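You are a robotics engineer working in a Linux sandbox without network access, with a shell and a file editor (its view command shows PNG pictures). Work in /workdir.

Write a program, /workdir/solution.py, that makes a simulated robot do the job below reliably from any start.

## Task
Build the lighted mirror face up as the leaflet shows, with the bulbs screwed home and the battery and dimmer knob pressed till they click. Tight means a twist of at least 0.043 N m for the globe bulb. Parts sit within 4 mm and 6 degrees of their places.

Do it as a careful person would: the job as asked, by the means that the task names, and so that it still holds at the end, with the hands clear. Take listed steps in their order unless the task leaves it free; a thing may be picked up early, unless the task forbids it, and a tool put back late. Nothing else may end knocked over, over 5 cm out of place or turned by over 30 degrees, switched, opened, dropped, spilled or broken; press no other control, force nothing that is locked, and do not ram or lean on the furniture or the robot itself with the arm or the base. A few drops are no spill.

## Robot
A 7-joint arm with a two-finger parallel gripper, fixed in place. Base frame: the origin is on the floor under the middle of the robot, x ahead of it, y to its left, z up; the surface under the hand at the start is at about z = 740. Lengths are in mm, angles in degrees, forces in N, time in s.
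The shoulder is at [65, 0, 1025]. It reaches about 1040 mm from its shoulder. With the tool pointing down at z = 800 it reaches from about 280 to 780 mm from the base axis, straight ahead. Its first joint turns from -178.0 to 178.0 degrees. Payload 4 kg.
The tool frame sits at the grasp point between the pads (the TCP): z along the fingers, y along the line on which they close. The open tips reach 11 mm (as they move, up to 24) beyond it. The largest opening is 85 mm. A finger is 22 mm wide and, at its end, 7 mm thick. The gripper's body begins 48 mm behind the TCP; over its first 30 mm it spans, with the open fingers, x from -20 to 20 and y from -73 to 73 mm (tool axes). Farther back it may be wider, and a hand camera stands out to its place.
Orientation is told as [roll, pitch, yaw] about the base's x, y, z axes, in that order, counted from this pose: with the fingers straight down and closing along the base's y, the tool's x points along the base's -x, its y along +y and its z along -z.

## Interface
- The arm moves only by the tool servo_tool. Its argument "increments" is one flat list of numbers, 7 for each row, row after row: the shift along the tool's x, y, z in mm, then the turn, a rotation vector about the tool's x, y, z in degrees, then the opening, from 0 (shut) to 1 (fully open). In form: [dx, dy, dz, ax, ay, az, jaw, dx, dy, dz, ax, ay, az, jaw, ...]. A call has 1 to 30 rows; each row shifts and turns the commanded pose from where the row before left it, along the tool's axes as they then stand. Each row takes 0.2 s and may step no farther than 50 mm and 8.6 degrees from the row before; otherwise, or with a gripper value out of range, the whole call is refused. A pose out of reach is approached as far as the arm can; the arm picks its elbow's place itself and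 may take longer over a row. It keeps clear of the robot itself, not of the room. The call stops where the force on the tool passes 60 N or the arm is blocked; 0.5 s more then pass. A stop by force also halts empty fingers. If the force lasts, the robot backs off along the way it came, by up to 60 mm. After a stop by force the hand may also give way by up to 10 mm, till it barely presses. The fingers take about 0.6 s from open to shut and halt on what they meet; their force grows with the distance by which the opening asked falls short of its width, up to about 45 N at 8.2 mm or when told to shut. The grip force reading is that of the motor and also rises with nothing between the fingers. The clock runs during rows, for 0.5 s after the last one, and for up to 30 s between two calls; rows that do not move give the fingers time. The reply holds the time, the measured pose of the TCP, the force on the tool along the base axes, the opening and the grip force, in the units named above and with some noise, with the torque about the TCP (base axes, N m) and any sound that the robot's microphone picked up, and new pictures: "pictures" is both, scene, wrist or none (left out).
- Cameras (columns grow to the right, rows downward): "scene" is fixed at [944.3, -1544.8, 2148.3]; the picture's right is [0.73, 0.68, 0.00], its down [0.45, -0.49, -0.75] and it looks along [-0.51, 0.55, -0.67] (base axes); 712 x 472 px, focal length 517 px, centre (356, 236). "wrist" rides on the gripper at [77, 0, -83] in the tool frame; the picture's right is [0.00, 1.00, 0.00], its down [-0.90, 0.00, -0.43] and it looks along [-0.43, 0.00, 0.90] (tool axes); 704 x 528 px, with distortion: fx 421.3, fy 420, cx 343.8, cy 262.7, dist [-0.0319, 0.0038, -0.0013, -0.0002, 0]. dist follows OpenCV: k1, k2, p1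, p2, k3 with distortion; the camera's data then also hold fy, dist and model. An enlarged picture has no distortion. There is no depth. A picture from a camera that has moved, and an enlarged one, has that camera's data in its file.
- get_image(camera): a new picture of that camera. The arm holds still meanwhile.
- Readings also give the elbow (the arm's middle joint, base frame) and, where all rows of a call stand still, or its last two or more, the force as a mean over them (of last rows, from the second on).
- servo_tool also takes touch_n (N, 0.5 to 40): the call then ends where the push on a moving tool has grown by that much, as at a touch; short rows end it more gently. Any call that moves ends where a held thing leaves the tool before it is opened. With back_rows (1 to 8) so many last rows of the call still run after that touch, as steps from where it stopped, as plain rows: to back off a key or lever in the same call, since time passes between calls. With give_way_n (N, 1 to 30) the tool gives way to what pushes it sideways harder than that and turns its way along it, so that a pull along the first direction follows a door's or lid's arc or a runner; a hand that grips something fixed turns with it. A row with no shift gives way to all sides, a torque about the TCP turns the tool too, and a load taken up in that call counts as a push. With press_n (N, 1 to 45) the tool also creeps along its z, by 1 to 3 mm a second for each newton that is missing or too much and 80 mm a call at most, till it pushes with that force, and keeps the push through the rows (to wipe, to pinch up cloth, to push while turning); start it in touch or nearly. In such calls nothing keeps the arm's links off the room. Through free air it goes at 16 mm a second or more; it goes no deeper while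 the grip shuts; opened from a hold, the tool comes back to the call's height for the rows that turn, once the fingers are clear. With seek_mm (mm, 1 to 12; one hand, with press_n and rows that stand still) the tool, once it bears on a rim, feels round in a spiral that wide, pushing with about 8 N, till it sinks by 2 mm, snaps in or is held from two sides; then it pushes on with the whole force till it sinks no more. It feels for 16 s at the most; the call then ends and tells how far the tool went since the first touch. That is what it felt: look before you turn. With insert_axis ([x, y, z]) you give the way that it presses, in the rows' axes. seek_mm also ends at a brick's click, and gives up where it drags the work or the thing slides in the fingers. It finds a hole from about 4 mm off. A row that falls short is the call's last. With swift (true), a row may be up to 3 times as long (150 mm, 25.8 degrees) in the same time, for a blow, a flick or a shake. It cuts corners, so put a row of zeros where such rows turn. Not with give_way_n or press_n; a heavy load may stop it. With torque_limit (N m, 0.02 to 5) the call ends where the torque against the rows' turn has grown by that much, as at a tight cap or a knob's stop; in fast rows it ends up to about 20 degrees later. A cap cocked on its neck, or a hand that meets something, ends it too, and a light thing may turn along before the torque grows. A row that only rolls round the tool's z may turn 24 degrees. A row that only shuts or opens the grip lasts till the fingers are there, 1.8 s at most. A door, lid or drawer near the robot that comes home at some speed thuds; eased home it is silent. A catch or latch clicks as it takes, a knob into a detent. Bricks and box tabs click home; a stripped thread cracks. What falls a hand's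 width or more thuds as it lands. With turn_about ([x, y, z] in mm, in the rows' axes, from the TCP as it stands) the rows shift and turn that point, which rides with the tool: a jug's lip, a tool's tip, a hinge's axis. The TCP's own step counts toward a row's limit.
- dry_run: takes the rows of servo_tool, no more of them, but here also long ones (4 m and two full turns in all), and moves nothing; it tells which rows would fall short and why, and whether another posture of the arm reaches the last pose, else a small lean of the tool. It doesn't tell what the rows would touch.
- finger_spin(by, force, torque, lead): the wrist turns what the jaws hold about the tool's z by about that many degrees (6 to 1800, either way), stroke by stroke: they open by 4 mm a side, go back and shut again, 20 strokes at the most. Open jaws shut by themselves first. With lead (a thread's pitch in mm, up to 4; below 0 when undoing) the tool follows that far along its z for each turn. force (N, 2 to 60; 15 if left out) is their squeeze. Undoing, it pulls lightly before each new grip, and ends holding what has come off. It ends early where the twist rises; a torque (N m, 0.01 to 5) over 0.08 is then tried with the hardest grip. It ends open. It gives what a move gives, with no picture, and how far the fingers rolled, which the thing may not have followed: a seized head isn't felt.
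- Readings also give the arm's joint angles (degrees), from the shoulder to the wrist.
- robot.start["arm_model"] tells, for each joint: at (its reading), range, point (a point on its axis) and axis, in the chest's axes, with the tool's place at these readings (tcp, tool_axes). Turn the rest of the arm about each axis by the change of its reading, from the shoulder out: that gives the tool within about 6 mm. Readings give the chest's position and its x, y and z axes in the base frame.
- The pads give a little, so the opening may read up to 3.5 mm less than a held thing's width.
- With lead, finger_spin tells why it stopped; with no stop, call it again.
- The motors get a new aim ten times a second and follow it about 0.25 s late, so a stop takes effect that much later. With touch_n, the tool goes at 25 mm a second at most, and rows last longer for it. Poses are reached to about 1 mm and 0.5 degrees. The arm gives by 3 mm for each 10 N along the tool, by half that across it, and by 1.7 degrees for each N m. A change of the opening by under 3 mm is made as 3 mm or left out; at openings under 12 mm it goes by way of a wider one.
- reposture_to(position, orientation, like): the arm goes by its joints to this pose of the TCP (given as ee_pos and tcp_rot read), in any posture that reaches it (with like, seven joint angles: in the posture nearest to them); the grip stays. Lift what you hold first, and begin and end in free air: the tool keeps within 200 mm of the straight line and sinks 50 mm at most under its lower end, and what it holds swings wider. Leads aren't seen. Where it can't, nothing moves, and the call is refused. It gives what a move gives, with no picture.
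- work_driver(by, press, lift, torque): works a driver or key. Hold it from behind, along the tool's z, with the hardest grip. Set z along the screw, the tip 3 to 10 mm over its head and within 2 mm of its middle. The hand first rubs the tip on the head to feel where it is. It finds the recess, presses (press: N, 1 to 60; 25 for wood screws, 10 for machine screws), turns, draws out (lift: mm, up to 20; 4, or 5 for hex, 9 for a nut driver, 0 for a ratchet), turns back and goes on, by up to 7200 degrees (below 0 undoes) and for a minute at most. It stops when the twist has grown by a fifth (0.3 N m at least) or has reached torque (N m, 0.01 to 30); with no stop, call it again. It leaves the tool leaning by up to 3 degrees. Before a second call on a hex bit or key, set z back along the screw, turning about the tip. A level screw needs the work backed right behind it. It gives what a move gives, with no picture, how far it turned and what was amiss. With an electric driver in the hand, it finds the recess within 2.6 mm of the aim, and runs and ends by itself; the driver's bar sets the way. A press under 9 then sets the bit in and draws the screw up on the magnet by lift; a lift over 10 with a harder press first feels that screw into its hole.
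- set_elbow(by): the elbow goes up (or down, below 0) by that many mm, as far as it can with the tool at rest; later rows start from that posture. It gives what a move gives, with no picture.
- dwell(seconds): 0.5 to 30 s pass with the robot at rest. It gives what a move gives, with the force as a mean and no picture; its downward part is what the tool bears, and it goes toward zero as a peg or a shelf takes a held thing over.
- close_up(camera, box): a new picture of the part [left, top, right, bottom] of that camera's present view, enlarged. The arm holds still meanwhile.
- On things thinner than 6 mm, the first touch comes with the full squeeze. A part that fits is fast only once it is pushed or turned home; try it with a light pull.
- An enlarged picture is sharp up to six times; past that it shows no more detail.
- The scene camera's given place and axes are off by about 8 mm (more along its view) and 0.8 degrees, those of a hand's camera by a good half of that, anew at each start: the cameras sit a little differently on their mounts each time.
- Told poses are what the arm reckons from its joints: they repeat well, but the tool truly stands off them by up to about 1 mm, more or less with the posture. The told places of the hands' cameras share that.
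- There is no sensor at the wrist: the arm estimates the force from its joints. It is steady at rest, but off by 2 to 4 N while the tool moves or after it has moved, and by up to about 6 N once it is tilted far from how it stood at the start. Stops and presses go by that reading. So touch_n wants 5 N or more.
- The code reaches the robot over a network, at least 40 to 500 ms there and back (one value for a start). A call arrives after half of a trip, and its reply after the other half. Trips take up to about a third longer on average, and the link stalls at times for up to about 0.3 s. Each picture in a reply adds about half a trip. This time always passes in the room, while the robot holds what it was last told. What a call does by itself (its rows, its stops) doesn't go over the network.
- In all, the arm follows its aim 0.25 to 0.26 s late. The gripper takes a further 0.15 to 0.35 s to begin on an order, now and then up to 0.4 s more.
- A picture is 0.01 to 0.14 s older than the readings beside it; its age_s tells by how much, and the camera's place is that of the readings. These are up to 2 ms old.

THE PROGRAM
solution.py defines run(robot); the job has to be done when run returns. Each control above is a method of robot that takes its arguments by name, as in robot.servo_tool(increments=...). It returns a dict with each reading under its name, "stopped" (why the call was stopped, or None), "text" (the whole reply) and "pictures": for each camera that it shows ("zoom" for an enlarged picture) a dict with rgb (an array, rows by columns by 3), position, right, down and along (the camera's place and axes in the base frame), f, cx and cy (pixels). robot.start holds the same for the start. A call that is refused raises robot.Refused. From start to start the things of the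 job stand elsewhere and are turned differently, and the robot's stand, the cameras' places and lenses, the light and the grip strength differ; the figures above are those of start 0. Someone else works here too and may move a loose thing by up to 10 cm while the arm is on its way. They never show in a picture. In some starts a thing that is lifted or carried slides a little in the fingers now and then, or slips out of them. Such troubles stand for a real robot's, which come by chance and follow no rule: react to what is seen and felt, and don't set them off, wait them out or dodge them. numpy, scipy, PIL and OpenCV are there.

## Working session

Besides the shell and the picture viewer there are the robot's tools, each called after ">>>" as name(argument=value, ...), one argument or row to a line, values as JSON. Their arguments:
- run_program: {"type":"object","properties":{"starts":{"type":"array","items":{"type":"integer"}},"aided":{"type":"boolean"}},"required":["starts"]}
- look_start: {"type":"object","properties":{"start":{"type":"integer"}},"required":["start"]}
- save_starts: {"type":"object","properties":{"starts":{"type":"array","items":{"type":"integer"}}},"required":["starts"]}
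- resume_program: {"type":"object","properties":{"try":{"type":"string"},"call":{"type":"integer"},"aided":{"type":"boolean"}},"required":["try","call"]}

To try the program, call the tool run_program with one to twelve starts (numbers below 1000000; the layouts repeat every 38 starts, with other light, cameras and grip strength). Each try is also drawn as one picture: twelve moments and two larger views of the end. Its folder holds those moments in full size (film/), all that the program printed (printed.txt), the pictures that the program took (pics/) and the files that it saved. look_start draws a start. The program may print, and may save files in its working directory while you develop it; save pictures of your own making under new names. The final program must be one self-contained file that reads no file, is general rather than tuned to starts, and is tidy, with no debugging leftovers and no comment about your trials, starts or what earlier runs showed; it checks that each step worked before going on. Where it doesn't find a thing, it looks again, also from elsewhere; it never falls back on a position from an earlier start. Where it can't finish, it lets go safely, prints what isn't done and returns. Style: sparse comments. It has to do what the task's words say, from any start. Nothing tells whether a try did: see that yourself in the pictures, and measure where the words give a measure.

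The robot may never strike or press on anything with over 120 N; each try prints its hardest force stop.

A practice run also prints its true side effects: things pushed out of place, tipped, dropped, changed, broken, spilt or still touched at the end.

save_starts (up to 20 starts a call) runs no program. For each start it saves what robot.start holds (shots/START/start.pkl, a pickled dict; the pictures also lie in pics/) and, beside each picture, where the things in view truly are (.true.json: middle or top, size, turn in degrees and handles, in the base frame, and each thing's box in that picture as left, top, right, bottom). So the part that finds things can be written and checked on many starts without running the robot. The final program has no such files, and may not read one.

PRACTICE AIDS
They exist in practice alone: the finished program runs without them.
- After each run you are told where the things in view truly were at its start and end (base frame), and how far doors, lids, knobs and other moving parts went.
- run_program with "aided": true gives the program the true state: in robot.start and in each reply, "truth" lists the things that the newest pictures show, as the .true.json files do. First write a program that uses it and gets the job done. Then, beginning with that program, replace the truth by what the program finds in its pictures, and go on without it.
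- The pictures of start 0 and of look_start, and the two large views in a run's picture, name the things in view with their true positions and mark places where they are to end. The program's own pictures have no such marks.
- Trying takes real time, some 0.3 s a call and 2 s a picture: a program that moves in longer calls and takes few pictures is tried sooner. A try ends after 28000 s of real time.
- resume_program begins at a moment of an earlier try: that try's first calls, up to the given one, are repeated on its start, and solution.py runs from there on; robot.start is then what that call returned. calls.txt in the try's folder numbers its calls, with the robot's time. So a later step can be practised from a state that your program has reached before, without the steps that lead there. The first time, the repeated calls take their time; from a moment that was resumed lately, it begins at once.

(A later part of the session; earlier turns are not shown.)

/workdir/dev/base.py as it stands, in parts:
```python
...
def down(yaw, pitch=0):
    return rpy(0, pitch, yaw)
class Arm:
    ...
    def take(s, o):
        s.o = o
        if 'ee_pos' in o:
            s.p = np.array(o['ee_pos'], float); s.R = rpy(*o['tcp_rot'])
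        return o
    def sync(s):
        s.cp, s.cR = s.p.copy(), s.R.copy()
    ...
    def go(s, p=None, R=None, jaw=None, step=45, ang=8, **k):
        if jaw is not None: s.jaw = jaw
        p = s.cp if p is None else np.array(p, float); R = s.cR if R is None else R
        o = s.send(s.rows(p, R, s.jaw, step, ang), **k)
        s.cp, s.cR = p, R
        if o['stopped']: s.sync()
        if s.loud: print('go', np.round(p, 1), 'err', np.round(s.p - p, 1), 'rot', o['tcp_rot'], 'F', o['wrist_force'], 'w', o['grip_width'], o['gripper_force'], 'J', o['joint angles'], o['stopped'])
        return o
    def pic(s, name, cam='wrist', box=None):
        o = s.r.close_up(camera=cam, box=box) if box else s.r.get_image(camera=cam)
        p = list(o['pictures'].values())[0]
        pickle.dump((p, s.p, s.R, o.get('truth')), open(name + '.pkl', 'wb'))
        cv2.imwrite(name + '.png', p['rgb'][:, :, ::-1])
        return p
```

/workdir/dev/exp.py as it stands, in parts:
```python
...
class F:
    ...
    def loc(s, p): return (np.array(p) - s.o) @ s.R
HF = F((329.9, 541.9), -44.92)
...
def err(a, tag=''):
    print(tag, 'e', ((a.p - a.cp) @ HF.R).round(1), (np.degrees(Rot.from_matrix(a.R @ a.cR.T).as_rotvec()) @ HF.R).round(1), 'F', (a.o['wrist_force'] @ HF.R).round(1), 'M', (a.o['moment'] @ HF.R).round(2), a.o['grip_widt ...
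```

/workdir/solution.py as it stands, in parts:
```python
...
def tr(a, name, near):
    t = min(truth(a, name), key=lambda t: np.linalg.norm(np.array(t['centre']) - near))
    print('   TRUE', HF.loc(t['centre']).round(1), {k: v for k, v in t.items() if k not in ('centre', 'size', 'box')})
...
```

```bash
cd /workdir; cat dev/exp.py dev/run.py dev/geo.py dev/m1.py; cat summ.py tile.py
```

```text
Z = np.array([0, 0, 1.])
class F:
    def __init__(s, c, yaw):
        s.o = np.array([c[0], c[1], 0.]); s.R = Rot.from_euler('z', yaw, degrees=True).as_matrix()
    def __call__(s, u, v, z): return s.o + s.R @ [u, v, z]
    def loc(s, p): return (np.array(p) - s.o) @ s.R
HF = F((329.9, 541.9), -44.92)
def rx(a): return Rot.from_euler('x', a, degrees=True).as_matrix()
def flat(al, th):
    zt = np.array([np.sin(np.radians(al)), np.cos(np.radians(al)), 0]); y = -Z
    return HF.R @ rx(-th) @ np.c_[np.cross(y, zt), y, zt]
def show(a, names, cam='scene'):
    o = a.r.get_image(camera=cam)
    for t in o.get('truth', []):
        if any(n in t['name'] for n in names): print('   TRUE', t['name'], HF.loc(t['centre']).round(1), t['yaw'], t['tilt'], t['foot_top_z'])
def dw(a, t=0.6):
    o = a.take(a.r.dwell(seconds=t)); print('   dwell', HF.loc(a.p).round(1), o['tcp_rot'], 'F', o['wrist_force'], 'M', o['moment'], o['grip_width'])
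def torpy(R): return Rot.from_matrix(R @ R0).as_euler('xyz', degrees=True)
def repost(a, p, R, q):
    o = a.take(a.r.reposture_to(position=[float(x) for x in p], orientation=[float(x) for x in torpy(R)], like=[float(x) for x in q]))
    print('repost', np.round(a.p - p, 1), o['joint angles'], o['stopped'])
def joints(a, k, q, step=50):
    q0 = np.array(a.o['joint angles']); n = int(np.ceil(np.abs(q - q0).max() / step))
    for i in range(1, n + 1):
        qi = q0 + (q - q0) * i / n; p, R = k.fk(qi)[:2]; print(p.round()); repost(a, p, R, qi)
def truth(a, name):
    o = a.r.get_image(camera='wrist')
    return [t for t in o['truth'] if name in t['name']]
def err(a, tag=''):
    print(tag, 'e', ((a.p - a.cp) @ HF.R).round(1), (np.degrees(Rot.from_matrix(a.R @ a.cR.T).as_rotvec()) @ HF.R).round(1), 'F', (a.o['wrist_force'] @ HF.R).round(1), 'M', (a.o['moment'] @ HF.R).round(2), a.o['grip_width'], a.o['stopped'] or '', *[l for l in a.o['text'].split('\n') if l.split(':')[0] not in ('clock','ee_pos','tcp_rot','wrist_force','moment','grip_width','gripper_force','joint angles','elbow','chest position','chest axes',"joints allow a turn about the tool's z of")])
def tr(a, name, near):
    t = min(truth(a, name), key=lambda t: np.linalg.norm(np.array(t['centre']) - near))
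    print('   TRUE', HF.loc(t['centre']).round(1), {k: v for k, v in t.items() if k not in ('centre', 'size', 'box')})
def run(robot):
    global HF
    HF = F((329.3, 541.2), -44.92)
    a = Arm(robot)
    D = down(-135)
    a.go(HF(200, -100, 930), down(-50), jaw=50 / 85)
    g = np.array([427.7, 340.0, 772])
    a.go(g + 60 * Z, D); err(a); a.pic('r0')
    a.go(g, D, step=20); err(a)
    a.go(jaw=28 / 85); err(a); print(a.o['gripper_force'])
    a.go(g + 90 * Z); err(a); a.pic('r1')
    s = HF(105, -68, 815)
    a.go(s + 40 * Z); err(a); a.pic('r2')
    a.go(s, step=6, touch_n=8); err(a, 'ring down')
    a.go(jaw=50 / 85); a.go(s + 60 * Z); tr(a, 'ring', s); a.pic('r3')
    g = np.array([460.3, 410.8, 783 + 9])
    a.go(g + 70 * Z, jaw=54 / 85); a.pic('b0')
    a.go(g, step=20); err(a)
    a.go(jaw=33 / 85); err(a); print(a.o['gripper_force'])
    a.go(g + 90 * Z); err(a); a.pic('b1')
    s = HF(105, -68, 808 + 35 + 9)
    a.go(s + 10 * Z); err(a); a.pic('b2')
    a.go(s - 14 * Z, step=2, touch_n=6); err(a, 'bulb down'); print(HF.loc(a.p)); tr(a, 'bulb', s); a.pic('b3')
    for i in range(4):
        a.take(robot.finger_spin(by=360, force=15, torque=0.06, lead=2.8)); a.sync(); err(a, 'spin'); print(HF.loc(a.p), a.o['tcp_rot'], a.o['clock']); tr(a, 'bulb', s)
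    a.jaw = 54 / 85
    a.go(s + 60 * Z); a.pic('b4')
import numpy as np, cv2, pickle
from scipy.spatial.transform import Rotation as Rot
from scipy.optimize import least_squares
from scipy.ndimage import map_coordinates
class View:
    def __init__(s, p):
        s.rgb = p['rgb']; s.img = cv2.GaussianBlur(s.rgb.astype(np.float32), (0, 0), 0.7)
        s.c0 = np.array(p['position'], float)
        U, _, Vt = np.linalg.svd(np.array([p['right'], p['down'], p['along']], float).T); s.A0 = U @ Vt
        s.f = np.array([p['f'], p.get('fy', p['f'])]); s.pp = np.array([p['cx'], p['cy']])
        s.dist = np.array(p.get('dist', np.zeros(5)), float); s.zoom = 'dist' not in p
        s.cal(np.zeros(6))
    def cal(s, d):
        s.c = s.c0 + s.A0 @ d[:3]; s.A = s.A0 @ Rot.from_rotvec(np.radians(d[3:])).as_matrix()
    def proj(s, P):
        q = (np.asarray(P) - s.c) @ s.A; x, y = q[..., 0] / q[..., 2], q[..., 1] / q[..., 2]
        k1, k2, p1, p2, k3 = s.dist; r = x * x + y * y; g = 1 + r * (k1 + r * (k2 + r * k3))
        return np.stack([x * g + 2 * p1 * x * y + p2 * (r + 2 * x * x), y * g + p1 * (r + 2 * y * y) + 2 * p2 * x * y], -1) * s.f + s.pp - OFF
    def ray(s, uv):
        n = (np.asarray(uv, float).reshape(-1, 1, 2) + OFF - s.pp) / s.f
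        n = cv2.undistortPoints(n, np.eye(3), s.dist).reshape(-1, 2)
        d = np.c_[n, np.ones(len(n))] @ s.A.T
        return (d / np.linalg.norm(d, axis=1, keepdims=True)).reshape(np.shape(uv)[:-1] + (3,))
    def at(s, uv, z):
        d = s.ray(uv); return s.c + d * ((z - s.c[2]) / d[..., 2:])
OFF = 0.5
def load(f):
    p, tp, tR, _ = pickle.load(open(f, 'rb')); v = View(p); v.tp, v.tR = tp, tR; return v
def edges(v, uv, n, reach):
    t = np.arange(-reach, reach + .01, .5)
    S = uv[:, None] + n[:, None] * t[None, :, None]
    I = np.stack([map_coordinates(v.img[..., k], [S[..., 1], S[..., 0]], order=1, mode='nearest') for k in range(3)], -1)
    g = np.linalg.norm(np.gradient(I, axis=1), axis=2)
    k = g[:, 1:-1].argmax(1) + 1; i = np.arange(len(k))
    a, b, c = g[i, k - 1], g[i, k], g[i, k + 1]
    d = t[k] + .5 * np.clip(.5 * (a - c) / np.minimum(a - 2 * b + c, -1e-6), -1, 1)
    return uv + n * d[:, None], b
def fingers(uv):
    x, y = uv[..., 0], uv[..., 1]
    return (y > 320) & (np.abs(x - 344) > 125)
import sys; sys.path.insert(0,'dev')
from geo import *
names=['004_start0/h0','004_start0/h1','004_start0/h2']+['005_start0/'+n for n in 'g0 g1 g2 g3 g4 g5 g4a g7a g8a g7 g8'.split()]
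V=[load('runs/'+n+'.pkl') for n in names]
keys='cx cy yaw ztop su sv sr sh pu pv pc qu qv hu hv'.split()
x=np.r_[np.zeros(6),330,542,-45,786,110,68,11,22,35.5,23,5,15,42,125,95]
def model(x):
    cx,cy,yaw,zt,su,sv,sr,sh,pu,pv,pc,qu,qv,hu,hv=x[6:]
    P=[];T=[];K=[]
    def seg(a,b,n,k):
        a=np.array(a,float);b=np.array(b,float)
        for t in np.linspace(.15,.85,n): P.append(a+(b-a)*t);T.append((b-a)/np.linalg.norm(b-a));K.append(k)
    for s in (1,-1):
        seg([-hu,s*hv,0],[hu,s*hv,0],14,0); 
        for r in (1,-1):
            seg([s*hu,r*20,0],[s*hu,r*48,0],4,0)
            seg([r*qu,pc+s*pv,0],[r*pu,pc+s*pv,0],4,0)
            seg([r*qu,pc+s*pv,0],[r*qu,pc+s*qv,0],4,0)
        seg([s*pu,pc-pv,0],[s*pu,pc+pv,0],6,0); seg([-qu,pc+s*qv,0],[qu,pc+s*qv,0],5,0)
    for s in (1,-1):
        for j in (-1,0,1):
            for h,k in ((0,1),(sh,2)):
                for a in np.arange(24)*np.pi/12:
                    P.append([s*su+sr*np.cos(a),j*sv+sr*np.sin(a),h]);T.append([-np.sin(a),np.cos(a),0]);K.append(k)
    R=Rot.from_euler('z',yaw,degrees=True).as_matrix()
    return np.array(P)@R.T+[cx,cy,zt],np.array(T)@R.T,np.array(K)
for reach in (12,8,5,3,3,2):
    P,T,K=model(x); obs=[]
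    for v in V:
        v.cal(x[:6]); uv=v.proj(P); t=v.proj(P+T*.1)-uv; n=np.c_[t[:,1],-t[:,0]]; n/=np.linalg.norm(n,axis=1)[:,None]
        N=np.cross(T,[0,0,1]); w=v.c-P; face=(N*w).sum(1)/np.linalg.norm(w,axis=1)
        ok=(K==0)|((K==1)&(face>.1))|((K==2)&(face<-.1))
        ok&=(uv>8).all(1)&(uv<np.array(v.rgb.shape[1::-1])-8).all(1)
        if not v.zoom: ok&=~fingers(uv)
        z=v.f[0]/421
        e,g=edges(v,uv[ok],n[ok],reach*z); obs.append((np.where(ok)[0],e,n[ok],z))
    def res(x):
        P=model(x)[0]; r=[]
        for v,(i,e,n,z) in zip(V,obs):
            v.cal(x[:6]); r.append(((v.proj(P[i])-e)*n).sum(1)/z)
        return np.concatenate(r)
    s=least_squares(res,x,loss='cauchy',f_scale=reach/6); x=s.x
    print(reach,np.median(np.abs(s.fun)).round(2),x[:6].round(2),dict(zip(keys,x[6:].round(2).tolist())))
np.save('dev/cal0.npy',x)
P,T,K=model(x)
for v,(i,e,n,z),nm in zip(V,obs,names):
    v.cal(x[:6]); r=((v.proj(P[i])-e)*n).sum(1)/z
    w=np.abs(r)<1.5
    print(nm,np.median(np.abs(r)).round(2),np.linalg.lstsq(n[w],r[w],rcond=None)[0].round(2))
    im=v.rgb[:,:,::-1].copy()
    for p in v.proj(P[i]): cv2.circle(im,tuple(np.round(p).astype(int)),1,(0,0,255),-1)
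    cv2.imwrite('/tmp/m_'+nm.split('/')[1]+'.png',im)
import json,pickle,sys,numpy as np
for s in map(int,sys.argv[1:]):
    st=pickle.load(open(f'shots/{s}/start.pkl','rb'))
    T={}
    for c in ('scene','wrist'):
        for t in json.load(open(f'shots/{s}/pics/000_{c}.true.json'))['things']:
            T[(t['name'],tuple(t['centre']))]=t
    print('START',s,st['ee_pos'],st['tcp_rot'],st['joint angles'],st['chest position'])
    for k in sorted(T):
        t=T[k]; print('   ',t['name'],t['centre'],t['size'],'yaw',t['yaw'],'tilt',t['tilt'], {a:b for a,b in t.items() if a not in('name','centre','size','yaw','tilt','box','foot_top_z')})
import sys,cv2,numpy as np
# tile.py out cols scale files...
out,cols,sc=sys.argv[1],int(sys.argv[2]),float(sys.argv[3])
ims=[]
for f in sys.argv[4:]:
    a=cv2.imread(f); W,H=int(704*sc),int(528*sc)
    k=min(W/a.shape[1],H/a.shape[0]); a=cv2.resize(a,(min(W,int(a.shape[1]*k)),min(H,int(a.shape[0]*k))),interpolation=cv2.INTER_AREA if k<1 else cv2.INTER_CUBIC)
    b=np.zeros((H,W,3),np.uint8); b[:a.shape[0],:a.shape[1]]=a
    cv2.putText(b,f.split('/')[-1][:-4],(4,16),0,.55,(0,255,255),2); ims.append(b)
while len(ims)%cols: ims.append(ims[0]*0)
cv2.imwrite(out,np.vstack([np.hstack(ims[i:i+cols]) for i in range(0,len(ims),cols)]))
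```

View /workdir/start0/pics/000_scene.png

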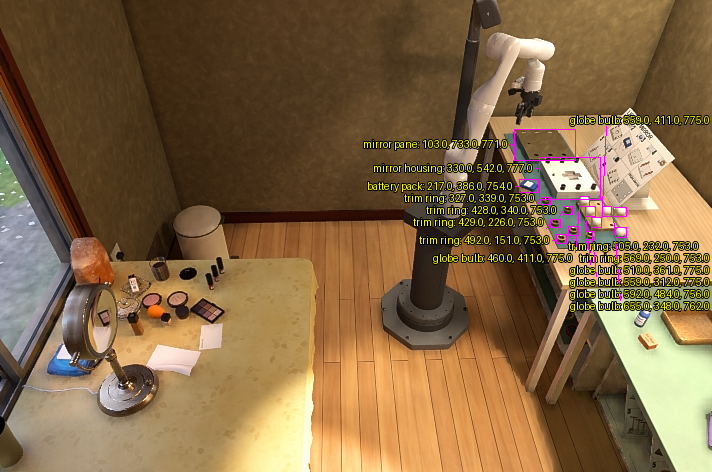

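View /workdir/start0/pics/000_wrist.png

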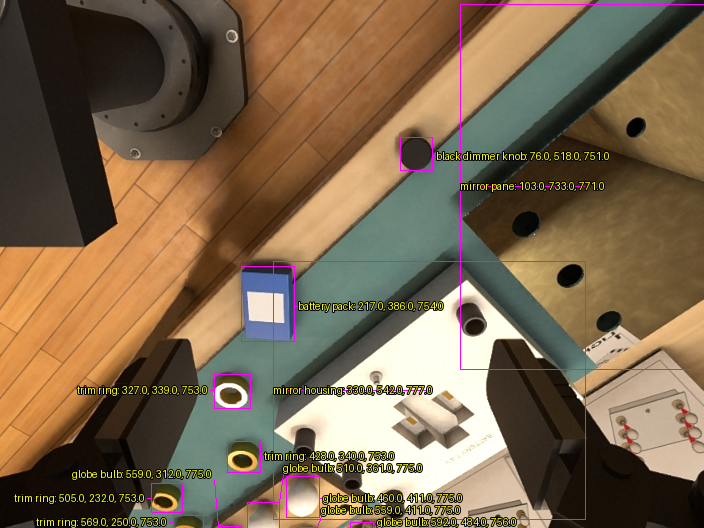

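```bash
cd /workdir; ls runs/004_start0 runs/005_start0 runs/014_start0 pics; python summ.py 0 1 2; cat runs/014_start0/printed.txt | head -60
```

```text
pics:

runs/004_start0:
b0.pkl
b0.png
b1.pkl
b1.png
calls.txt
film
film.png
h0.pkl
h0.png
h1.pkl
h1.png
h2.pkl
h2.png
leaf.pkl
leaf.png
leaf0.pkl
leaf0.png
leaf1.pkl
leaf1.png
leaf2.pkl
leaf2.png
leaf3.pkl
leaf3.png
p0.pkl
p0.png
p1.pkl
p1.png
pics
printed.txt
solution.py

runs/005_start0:
calls.txt
film
film.png
g0.pkl
g0.png
g1.pkl
g1.png
g10.pkl
g10.png
g10a.pkl
g10a.png
g11.pkl
g11.png
g12.pkl
g12.png
g13.pkl
g13.png
g14.pkl
g14.png
g2.pkl
g2.png
g3.pkl
g3.png
g4.pkl
g4.png
g4a.pkl
g4a.png
g5.pkl
g5.png
g6.pkl
g6.png
g6a.pkl
g6a.png
g7.pkl
g7.png
g7a.pkl
g7a.png
g8.pkl
g8.png
g8a.pkl
g8a.png
g9.pkl
g9.png
g9a.pkl
g9a.png
pics
printed.txt
s0.pkl
s0.png
solution.py

runs/014_start0:
b0.pkl
b0.png
b1.pkl
b1.png
b2.pkl
b2.png
b3.pkl
b3.png
b4.pkl
b4.png
calls.txt
film
film.png
pics
printed.txt
r0.pkl
r0.png
r1.pkl
r1.png
r2.pkl
r2.png
r3.pkl
r3.png
solution.py
START 0 [87.7, 459.0, 1015.1] [0.1, 0.0, -0.1] [85.4, 22.1, -1.4, 84.5, 0.6, 73.3, 93.1] [-0.0, -0.1, 1025.0]
    battery pack [217.0, 386.0, 754.0] [70.0, 45.0, 16.0] yaw 179.0 tilt 8 {}
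    black dimmer knob [76.0, 518.0, 751.0] [26.0, 26.0, 16.0] yaw -99.0 tilt 16 {}
    globe bulb [460.0, 411.0, 775.0] [38.0, 38.0, 54.0] yaw -45.0 tilt 0 {}
    globe bulb [510.0, 361.0, 775.0] [38.0, 38.0, 54.0] yaw -45.0 tilt 0 {}
    globe bulb [559.0, 312.0, 775.0] [38.0, 38.0, 54.0] yaw -45.0 tilt 0 {}
    globe bulb [559.0, 411.0, 775.0] [38.0, 38.0, 54.0] yaw -45.0 tilt 0 {}
    globe bulb [592.0, 484.0, 756.0] [38.0, 38.0, 54.0] yaw 76.0 tilt 68 {}
    globe bulb [655.0, 348.0, 762.0] [38.0, 38.0, 54.0] yaw 24.0 tilt 68 {}
    mirror housing [330.0, 542.0, 777.0] [250.0, 190.0, 62.0] yaw -45.0 tilt 0 {}
    mirror pane [103.0, 733.0, 771.0] [280.0, 220.0, 3.0] yaw -45.0 tilt 0 {}
    trim ring [327.0, 339.0, 753.0] [35.0, 35.0, 14.0] yaw -105.0 tilt 0 {}
    trim ring [428.0, 340.0, 753.0] [35.0, 35.0, 14.0] yaw 18.0 tilt 0 {}
    trim ring [429.0, 226.0, 753.0] [35.0, 35.0, 14.0] yaw -78.0 tilt 0 {}
    trim ring [492.0, 151.0, 753.0] [35.0, 35.0, 14.0] yaw -11.0 tilt 0 {}
    trim ring [505.0, 232.0, 753.0] [35.0, 35.0, 14.0] yaw 43.0 tilt 0 {}
    trim ring [569.0, 250.0, 753.0] [35.0, 35.0, 14.0] yaw -136.0 tilt 0 {}
START 1 [416.8, 194.5, 1042.2] [0.0, 0.0, 0.0] [1.0, 17.8, -37.0, 89.9, 10.9, 76.0, 140.6] [0.1, -0.1, 1024.9]
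    battery pack [197.0, 337.0, 754.0] [70.0, 45.0, 16.0] yaw -131.0 tilt 9 {}
    black dimmer knob [273.0, 294.0, 754.0] [26.0, 26.0, 16.0] yaw -179.0 tilt 0 {}
    globe bulb [358.0, 161.0, 757.0] [38.0, 38.0, 54.0] yaw 135.0 tilt 80 {}
    globe bulb [510.0, 113.0, 762.0] [38.0, 38.0, 54.0] yaw -105.0 tilt 68 {}
    globe bulb [510.0, 291.0, 775.0] [38.0, 38.0, 54.0] yaw -45.0 tilt 0 {}
    globe bulb [559.0, 340.0, 775.0] [38.0, 38.0, 54.0] yaw -45.0 tilt 0 {}
    globe bulb [595.0, 469.0, 756.0] [38.0, 38.0, 54.0] yaw -171.0 tilt 68 {}
    globe bulb [609.0, 291.0, 775.0] [38.0, 38.0, 54.0] yaw -45.0 tilt 0 {}
    mirror housing [330.0, 471.0, 777.0] [250.0, 190.0, 62.0] yaw -45.0 tilt 0 {}
    mirror pane [103.0, 662.0, 771.0] [280.0, 220.0, 3.0] yaw -45.0 tilt 0 {}
    trim ring [142.0, 411.0, 753.0] [35.0, 35.0, 14.0] yaw 89.0 tilt 0 {}
    trim ring [406.0, 211.0, 753.0] [35.0, 35.0, 14.0] yaw -158.0 tilt 0 {}
    trim ring [423.0, 283.0, 753.0] [35.0, 35.0, 14.0] yaw -57.0 tilt 0 {}
    trim ring [459.0, 146.0, 753.0] [35.0, 35.0, 14.0] yaw -45.0 tilt 0 {}
    trim ring [497.0, 202.0, 753.0] [35.0, 35.0, 14.0] yaw 126.0 tilt 0 {}
    trim ring [582.0, 187.0, 753.0] [35.0, 35.0, 14.0] yaw -147.0 tilt 0 {}
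START 2 [44.0, 457.6, 1025.7] [0.0, 0.0, 0.1] [91.1, 21.6, -1.1, 83.4, 0.5, 75.1, 87.9] [-0.1, 0.1, 1024.9]
    battery pack [334.0, 280.0, 754.0] [70.0, 45.0, 16.0] yaw -122.0 tilt 0 {}
    black dimmer knob [131.0, 513.0, 754.0] [26.0, 26.0, 16.0] yaw 4.0 tilt 0 {}
    globe bulb [424.0, 364.0, 762.0] [38.0, 38.0, 54.0] yaw -135.0 tilt 68 {}
    globe bulb [487.0, 202.0, 762.0] [38.0, 38.0, 54.0] yaw 122.0 tilt 68 {}
    globe bulb [595.0, 276.0, 775.0] [38.0, 38.0, 54.0] yaw -45.0 tilt 0 {}
    globe bulb [595.0, 375.0, 775.0] [38.0, 38.0, 54.0] yaw -45.0 tilt 0 {}
    globe bulb [644.0, 326.0, 775.0] [38.0, 38.0, 54.0] yaw -45.0 tilt 0 {}
    globe bulb [701.0, 389.0, 756.0] [38.0, 38.0, 54.0] yaw -64.0 tilt 68 {}
    mirror housing [365.0, 506.0, 777.0] [250.0, 190.0, 62.0] yaw -45.0 tilt 0 {}
    mirror pane [139.0, 697.0, 771.0] [280.0, 220.0, 3.0] yaw -45.0 tilt 0 {}
    trim ring [397.0, 242.0, 753.0] [35.0, 35.0, 14.0] yaw 48.0 tilt 0 {}
    trim ring [434.0, 149.0, 747.0] [35.0, 35.0, 14.0] yaw 71.0 tilt 0 {}
    trim ring [494.0, 278.0, 753.0] [35.0, 35.0, 14.0] yaw -45.0 tilt 0 {}
    trim ring [543.0, 157.0, 753.0] [35.0, 35.0, 14.0] yaw -136.0 tilt 0 {}
    trim ring [573.0, 221.0, 753.0] [35.0, 35.0, 14.0] yaw 122.0 tilt 0 {}
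    trim ring [671.0, 233.0, 753.0] [35.0, 35.0, 14.0] yaw 86.0 tilt 0 {}
 e [ 1.4  0.1 -0.2] [-0.1  0.2 -0.2] F [ 1.2 -0.2  0.3] M [-0.06  0.23  0.09] 50.5 
 e [ 0.8 -0.7 -0.7] [-0.1  0.2  0.1] F [ 0.8 -0.8  1. ] M [0.05 0.26 0.14] 50.5 
 e [ 0.8 -0.3 -0.3] [-0.1  0.2  0.1] F [-0.1  1.3  1.1] M [-0.24  0.03  0.13] 34.8  mean force: [0.53, 0.71, 0.92]
26.8
 e [ 0.2 -0.1 -1. ] [-0.1  0.2  0.1] F [ 0.6 -0.8 -0.2] M [0.04 0.07 0.13] 34.8 
 e [ 1.2 -0.1  0.4] [ 0.3  0.2 -0.1] F [ 1.2 -0.9 -2.4] M [ 0.13  0.26 -0.06] 34.8 
ring down e [ 0.7 -0.7 -0.1] [0.2 0.3 0. ] F [-1.5 -1.8  1.2] M [0.1  0.3  0.04] 34.8 
   TRUE [105.2 -67.7 796. ] {'name': 'trim ring', 'yaw': 18.0, 'tilt': 0, 'foot_top_z': [789.0, 803.0]}
 e [ 0.4 -0.5 -0.3] [ 0.1 -0.  -0. ] F [ 0.6 -1.2  1.1] M [0.09 0.11 0.13] 54.0 
 e [ 0.4 -0.4  0.2] [ 0.2 -0.   0. ] F [ 0.8 -1.2  1.2] M [0.07 0.13 0.1 ] 37.5  mean force: [-0.32, -1.46, 1.25]
18.0
 e [-0.1 -1.6  0.2] [ 0.1 -0.  -0. ] F [ 1.8 -1.2 -0.8] M [0.07 0.42 0.17] 37.5 
 e [ 0.8 -1.   0.1] [ 0.3 -0.1 -0. ] F [ 0.8  0.1 -0.6] M [-0.07  0.25  0.04] 37.5 
bulb down e [0. 0. 0.] [0. 0. 0.] F [ 1.2 -1.1  1.7] M [0.13 0.23 0.18] 37.5 stopped in row 11: the force on the tool changed by as much as was asked; the commanded pose now lies on the row's line, as far along as the tool got stopped in row 11: the force on the tool changed by as much as was asked; the commanded pose now lies on the row's line, as far along as the tool got
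[104.91017699 -68.24093174 846.5       ]
   TRUE [104.5 -68.4 829. ] {'name': 'globe bulb', 'yaw': -45.0, 'tilt': 0, 'foot_top_z': [803.0, 856.0]}
spin e [0. 0. 0.] [0. 0. 0.] F [ 2.8  0.6 -1.3] M [-0.15  0.49  0.07] 54.0  mean force: [2.13, -1.72, -1.21] fingers rolled: 360.0 strokes: 3
[104.91017699 -68.24093174 844.4       ] [0.1, -0.1, 45.0] 135.9
   TRUE [104.5 -68.4 827. ] {'name': 'globe bulb', 'yaw': -45.0, 'tilt': 0, 'foot_top_z': [800.0, 853.0]}
spin e [0. 0. 0.] [0. 0. 0.] F [ 1.7 -1.7 -1.7] M [0.2  0.35 0.03] 54.0  mean force: [0.29, -2.52, -1.24] fingers rolled: 360.0 strokes: 3
[104.98177617 -67.60463499 842.9       ] [0.4, 0.1, 44.5] 168.9
   TRUE [104.5 -68.4 824. ] {'name': 'globe bulb', 'yaw': -46.0, 'tilt': 0, 'foot_top_z': [797.0, 851.0]}
spin e [0. 0. 0.] [0. 0. 0.] F [0.  0.3 1.1] M [-0.14 -0.04  0.12] 54.0 the twist at the wrist rose to the torque asked for mean force: [0.2, 0.27, 1.12] fingers rolled: 323.0 strokes: 4 stopped: the twist at the wrist rose to the torque asked for
[105.19341435 -67.95848423 842.        ] [0.2, -0.4, 113.0] 210.0
   TRUE [104.5 -68.4 821. ] {'name': 'globe bulb', 'yaw': -38.0, 'tilt': 0, 'foot_top_z': [794.0, 848.0]}
spin e [0. 0. 0.] [0. 0. 0.] F [ 1.8 -2.3 -1. ] M [0.33 0.4  0.08] 54.0 the twist at the wrist rose to the torque asked for mean force: [-0.21, -2.93, -0.99] fingers rolled: 2.0 strokes: 2 stopped: the twist at the wrist rose to the torque asked for
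[104.91037445 -68.09951052 842.7       ] [0.2, -0.4, 110.9] 222.0
   TRUE [104.5 -68.4 821. ] {'name': 'globe bulb', 'yaw': -41.0, 'tilt': 0, 'foot_top_z': [794.0, 848.0]}
```

```bash
cd /workdir; python tile.py /tmp/a.png 2 1 runs/004_start0/leaf.png runs/004_start0/leaf0.png runs/004_start0/leaf1.png runs/004_start0/h0.png; python tile.py /tmp/b.png 2 1 runs/004_start0/leaf2.png runs/004_start0/leaf3.png runs/004_start0/b0.png runs/004_start0/b1.png; cat shots/0/pics/000_scene.true.json | head -c 1500
```

```text
{"time_s": 0.0, "things": [{"name": "mirror housing", "centre": [330.0, 542.0, 777.0], "size": [250.0, 190.0, 62.0], "yaw": -45.0, "tilt": 0, "foot_top_z": [746.0, 808.0], "box": [539, 157, 600, 199]}, {"name": "mirror pane", "centre": [103.0, 733.0, 771.0], "size": [280.0, 220.0, 3.0], "yaw": -45.0, "tilt": 0, "foot_top_z": [770.0, 773.0], "box": [514, 129, 575, 160]}, {"name": "trim ring", "centre": [492.0, 151.0, 753.0], "size": [35.0, 35.0, 14.0], "yaw": -11.0, "tilt": 0, "foot_top_z": [746.0, 760.0], "box": [556, 234, 566, 243]}, {"name": "trim ring", "centre": [428.0, 340.0, 753.0], "size": [35.0, 35.0, 14.0], "yaw": 18.0, "tilt": 0, "foot_top_z": [746.0, 760.0], "box": [563, 206, 572, 214]}, {"name": "trim ring", "centre": [505.0, 232.0, 753.0], "size": [35.0, 35.0, 14.0], "yaw": 43.0, "tilt": 0, "foot_top_z": [746.0, 760.0], "box": [568, 226, 578, 235]}, {"name": "trim ring", "centre": [327.0, 339.0, 753.0], "size": [35.0, 35.0, 14.0], "yaw": -105.0, "tilt": 0, "foot_top_z": [746.0, 760.0], "box": [541, 197, 550, 204]}, {"name": "trim ring", "centre": [429.0, 226.0, 753.0], "size": [35.0, 35.0, 14.0], "yaw": -78.0, "tilt": 0, "foot_top_z": [746.0, 760.0], "box": [550, 219, 560, 227]}, {"name": "trim ring", "centre": [569.0, 250.0, 753.0], "size": [35.0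, 35.0, 14.0], "yaw": -136.0, "tilt": 0, "foot_top_z": [746.0, 760.0], "box": [585, 231, 595, 239]}, {"name": "battery pack", "centre": [217.0, 386.0, 754.0], "size": [70.0, 45.0, 16.0], "yaw": 179.0, "tilt": 8, "foot_to
```

View /tmp/a.png

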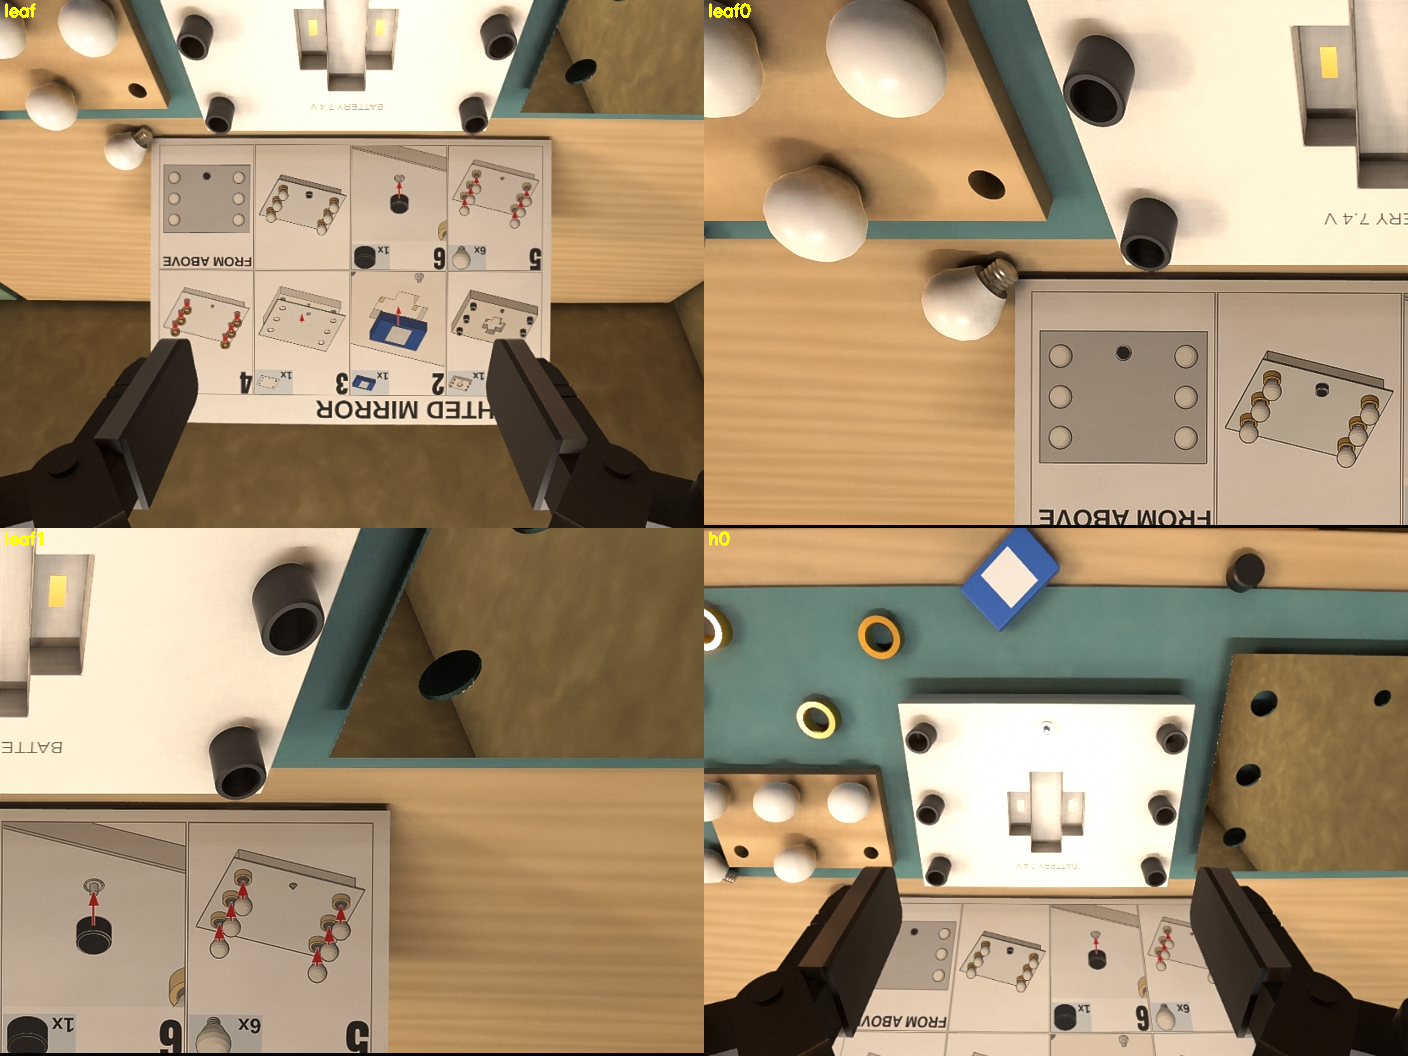

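View /tmp/b.png

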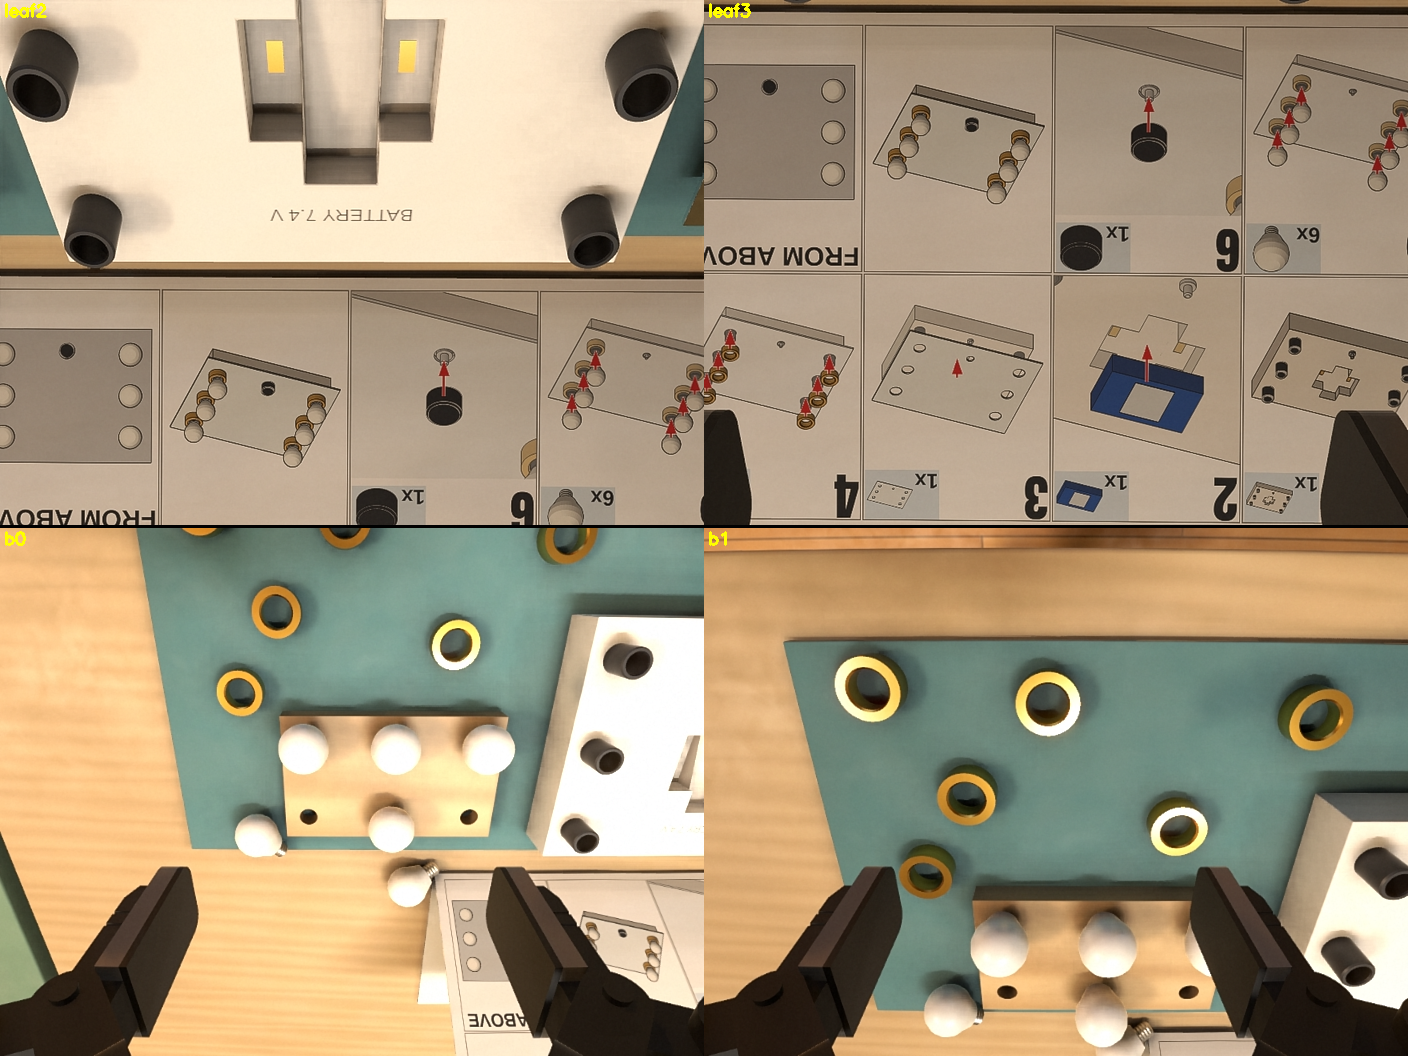

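```bash
cd /workdir; python tile.py /tmp/a.png 5 0.5 $(for i in $(seq 0 19); do echo shots/$i/pics/000_wrist.png; done); python tile.py /tmp/b.png 5 0.5 $(for i in $(seq 20 39); do echo shots/$i/pics/000_wrist.png; done); python tile.py /tmp/c.png 4 0.62 $(for i in $(seq 1 12); do echo shots/$i/pics/000_scene.png; done)
```

```text
(no output)
```

View /tmp/a.png

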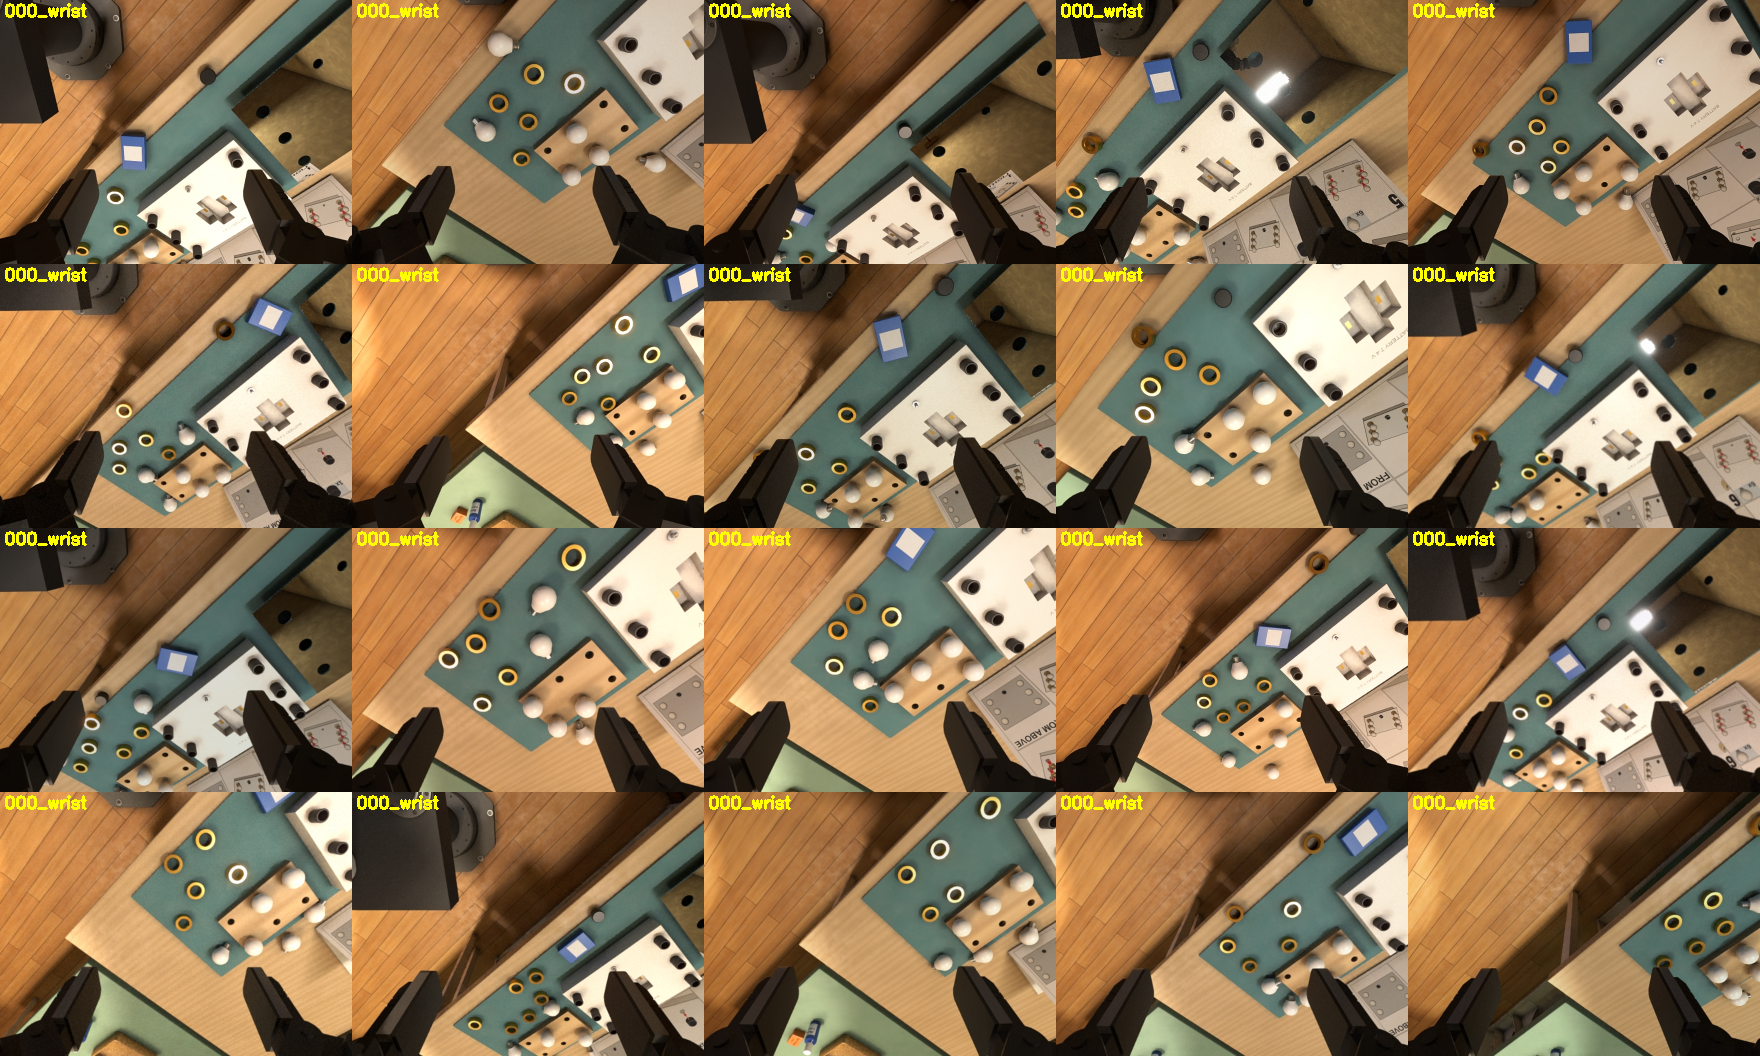

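View /tmp/c.png

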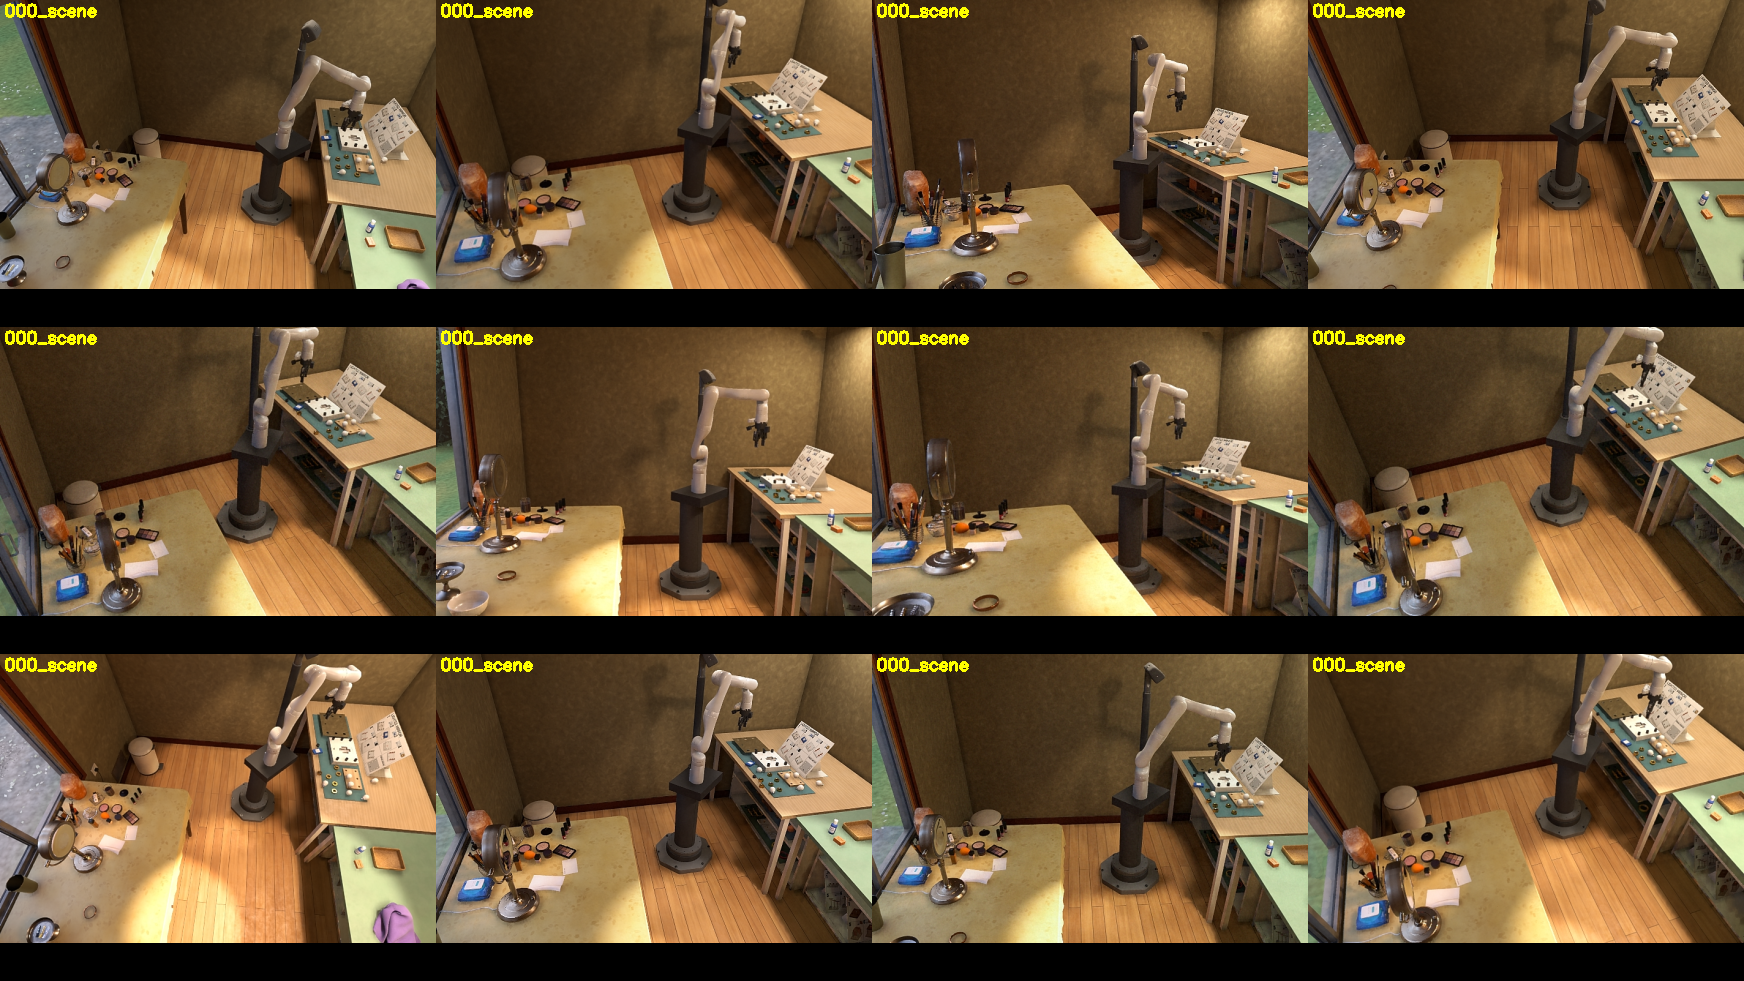

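```bash
cd /workdir; cat > dev/run.py <<'EOF'
def tilt(n):
    n = np.array(n, float); n /= np.linalg.norm(n); c = np.cross(Z, n)
    return Rot.from_rotvec(c / max(np.linalg.norm(c), 1e-9) * np.arccos(n[2])).as_matrix()
def run(robot):
    a = Arm(robot)
    T = tilt([-.098, -.098, .99]); n = T @ Z
    D = T @ down(-1)
    g = np.array([217, 386, 754.]) + 17 * n
    a.go(g + 80 * n, D, jaw=62 / 85); a.pic('t0')
    a.go(g, step=20); err(a)
    a.go(jaw=38 / 85); err(a); print(a.o['gripper_force'])
    a.go(g + 90 * Z); err(a); a.pic('t1')
    s = HF(0, 10, 786 + 8 + 17)
    a.go(s + 30 * Z, down(-44.92)); err(a); a.pic('t2'); tr(a, 'battery', s)
    a.go(s + 4 * Z, step=10); err(a); a.pic('t3'); tr(a, 'battery', s)
    a.go(s - 25 * Z, step=2, touch_n=8); err(a, 'down'); print(HF.loc(a.p)); tr(a, 'battery', s); a.pic('t4')
    a.go(jaw=54 / 85); a.go(s + 20 * Z); a.go(jaw=0); tr(a, 'battery', s); a.pic('t5')
    a.go(HF(0, 10, 790), step=3, touch_n=6); err(a, 'touch'); print(HF.loc(a.p)); tr(a, 'battery', s)
    for f in (10, 20, 30, 40):
        a.take(robot.servo_tool(increments=[0, 0, 0, 0, 0, 0, 0] * 8, press_n=f)); a.sync(); err(a, 'press %d' % f); print(HF.loc(a.p)); tr(a, 'battery', s)
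    a.go(s + 60 * Z); a.go(jaw=1); a.pic('t6'); tr(a, 'battery', s); tr(a, 'housing', s)
    print(a.o['text'])
EOF
cat dev/base.py dev/kin.py dev/exp.py dev/run.py > solution.py
```

```text
(no output)
```

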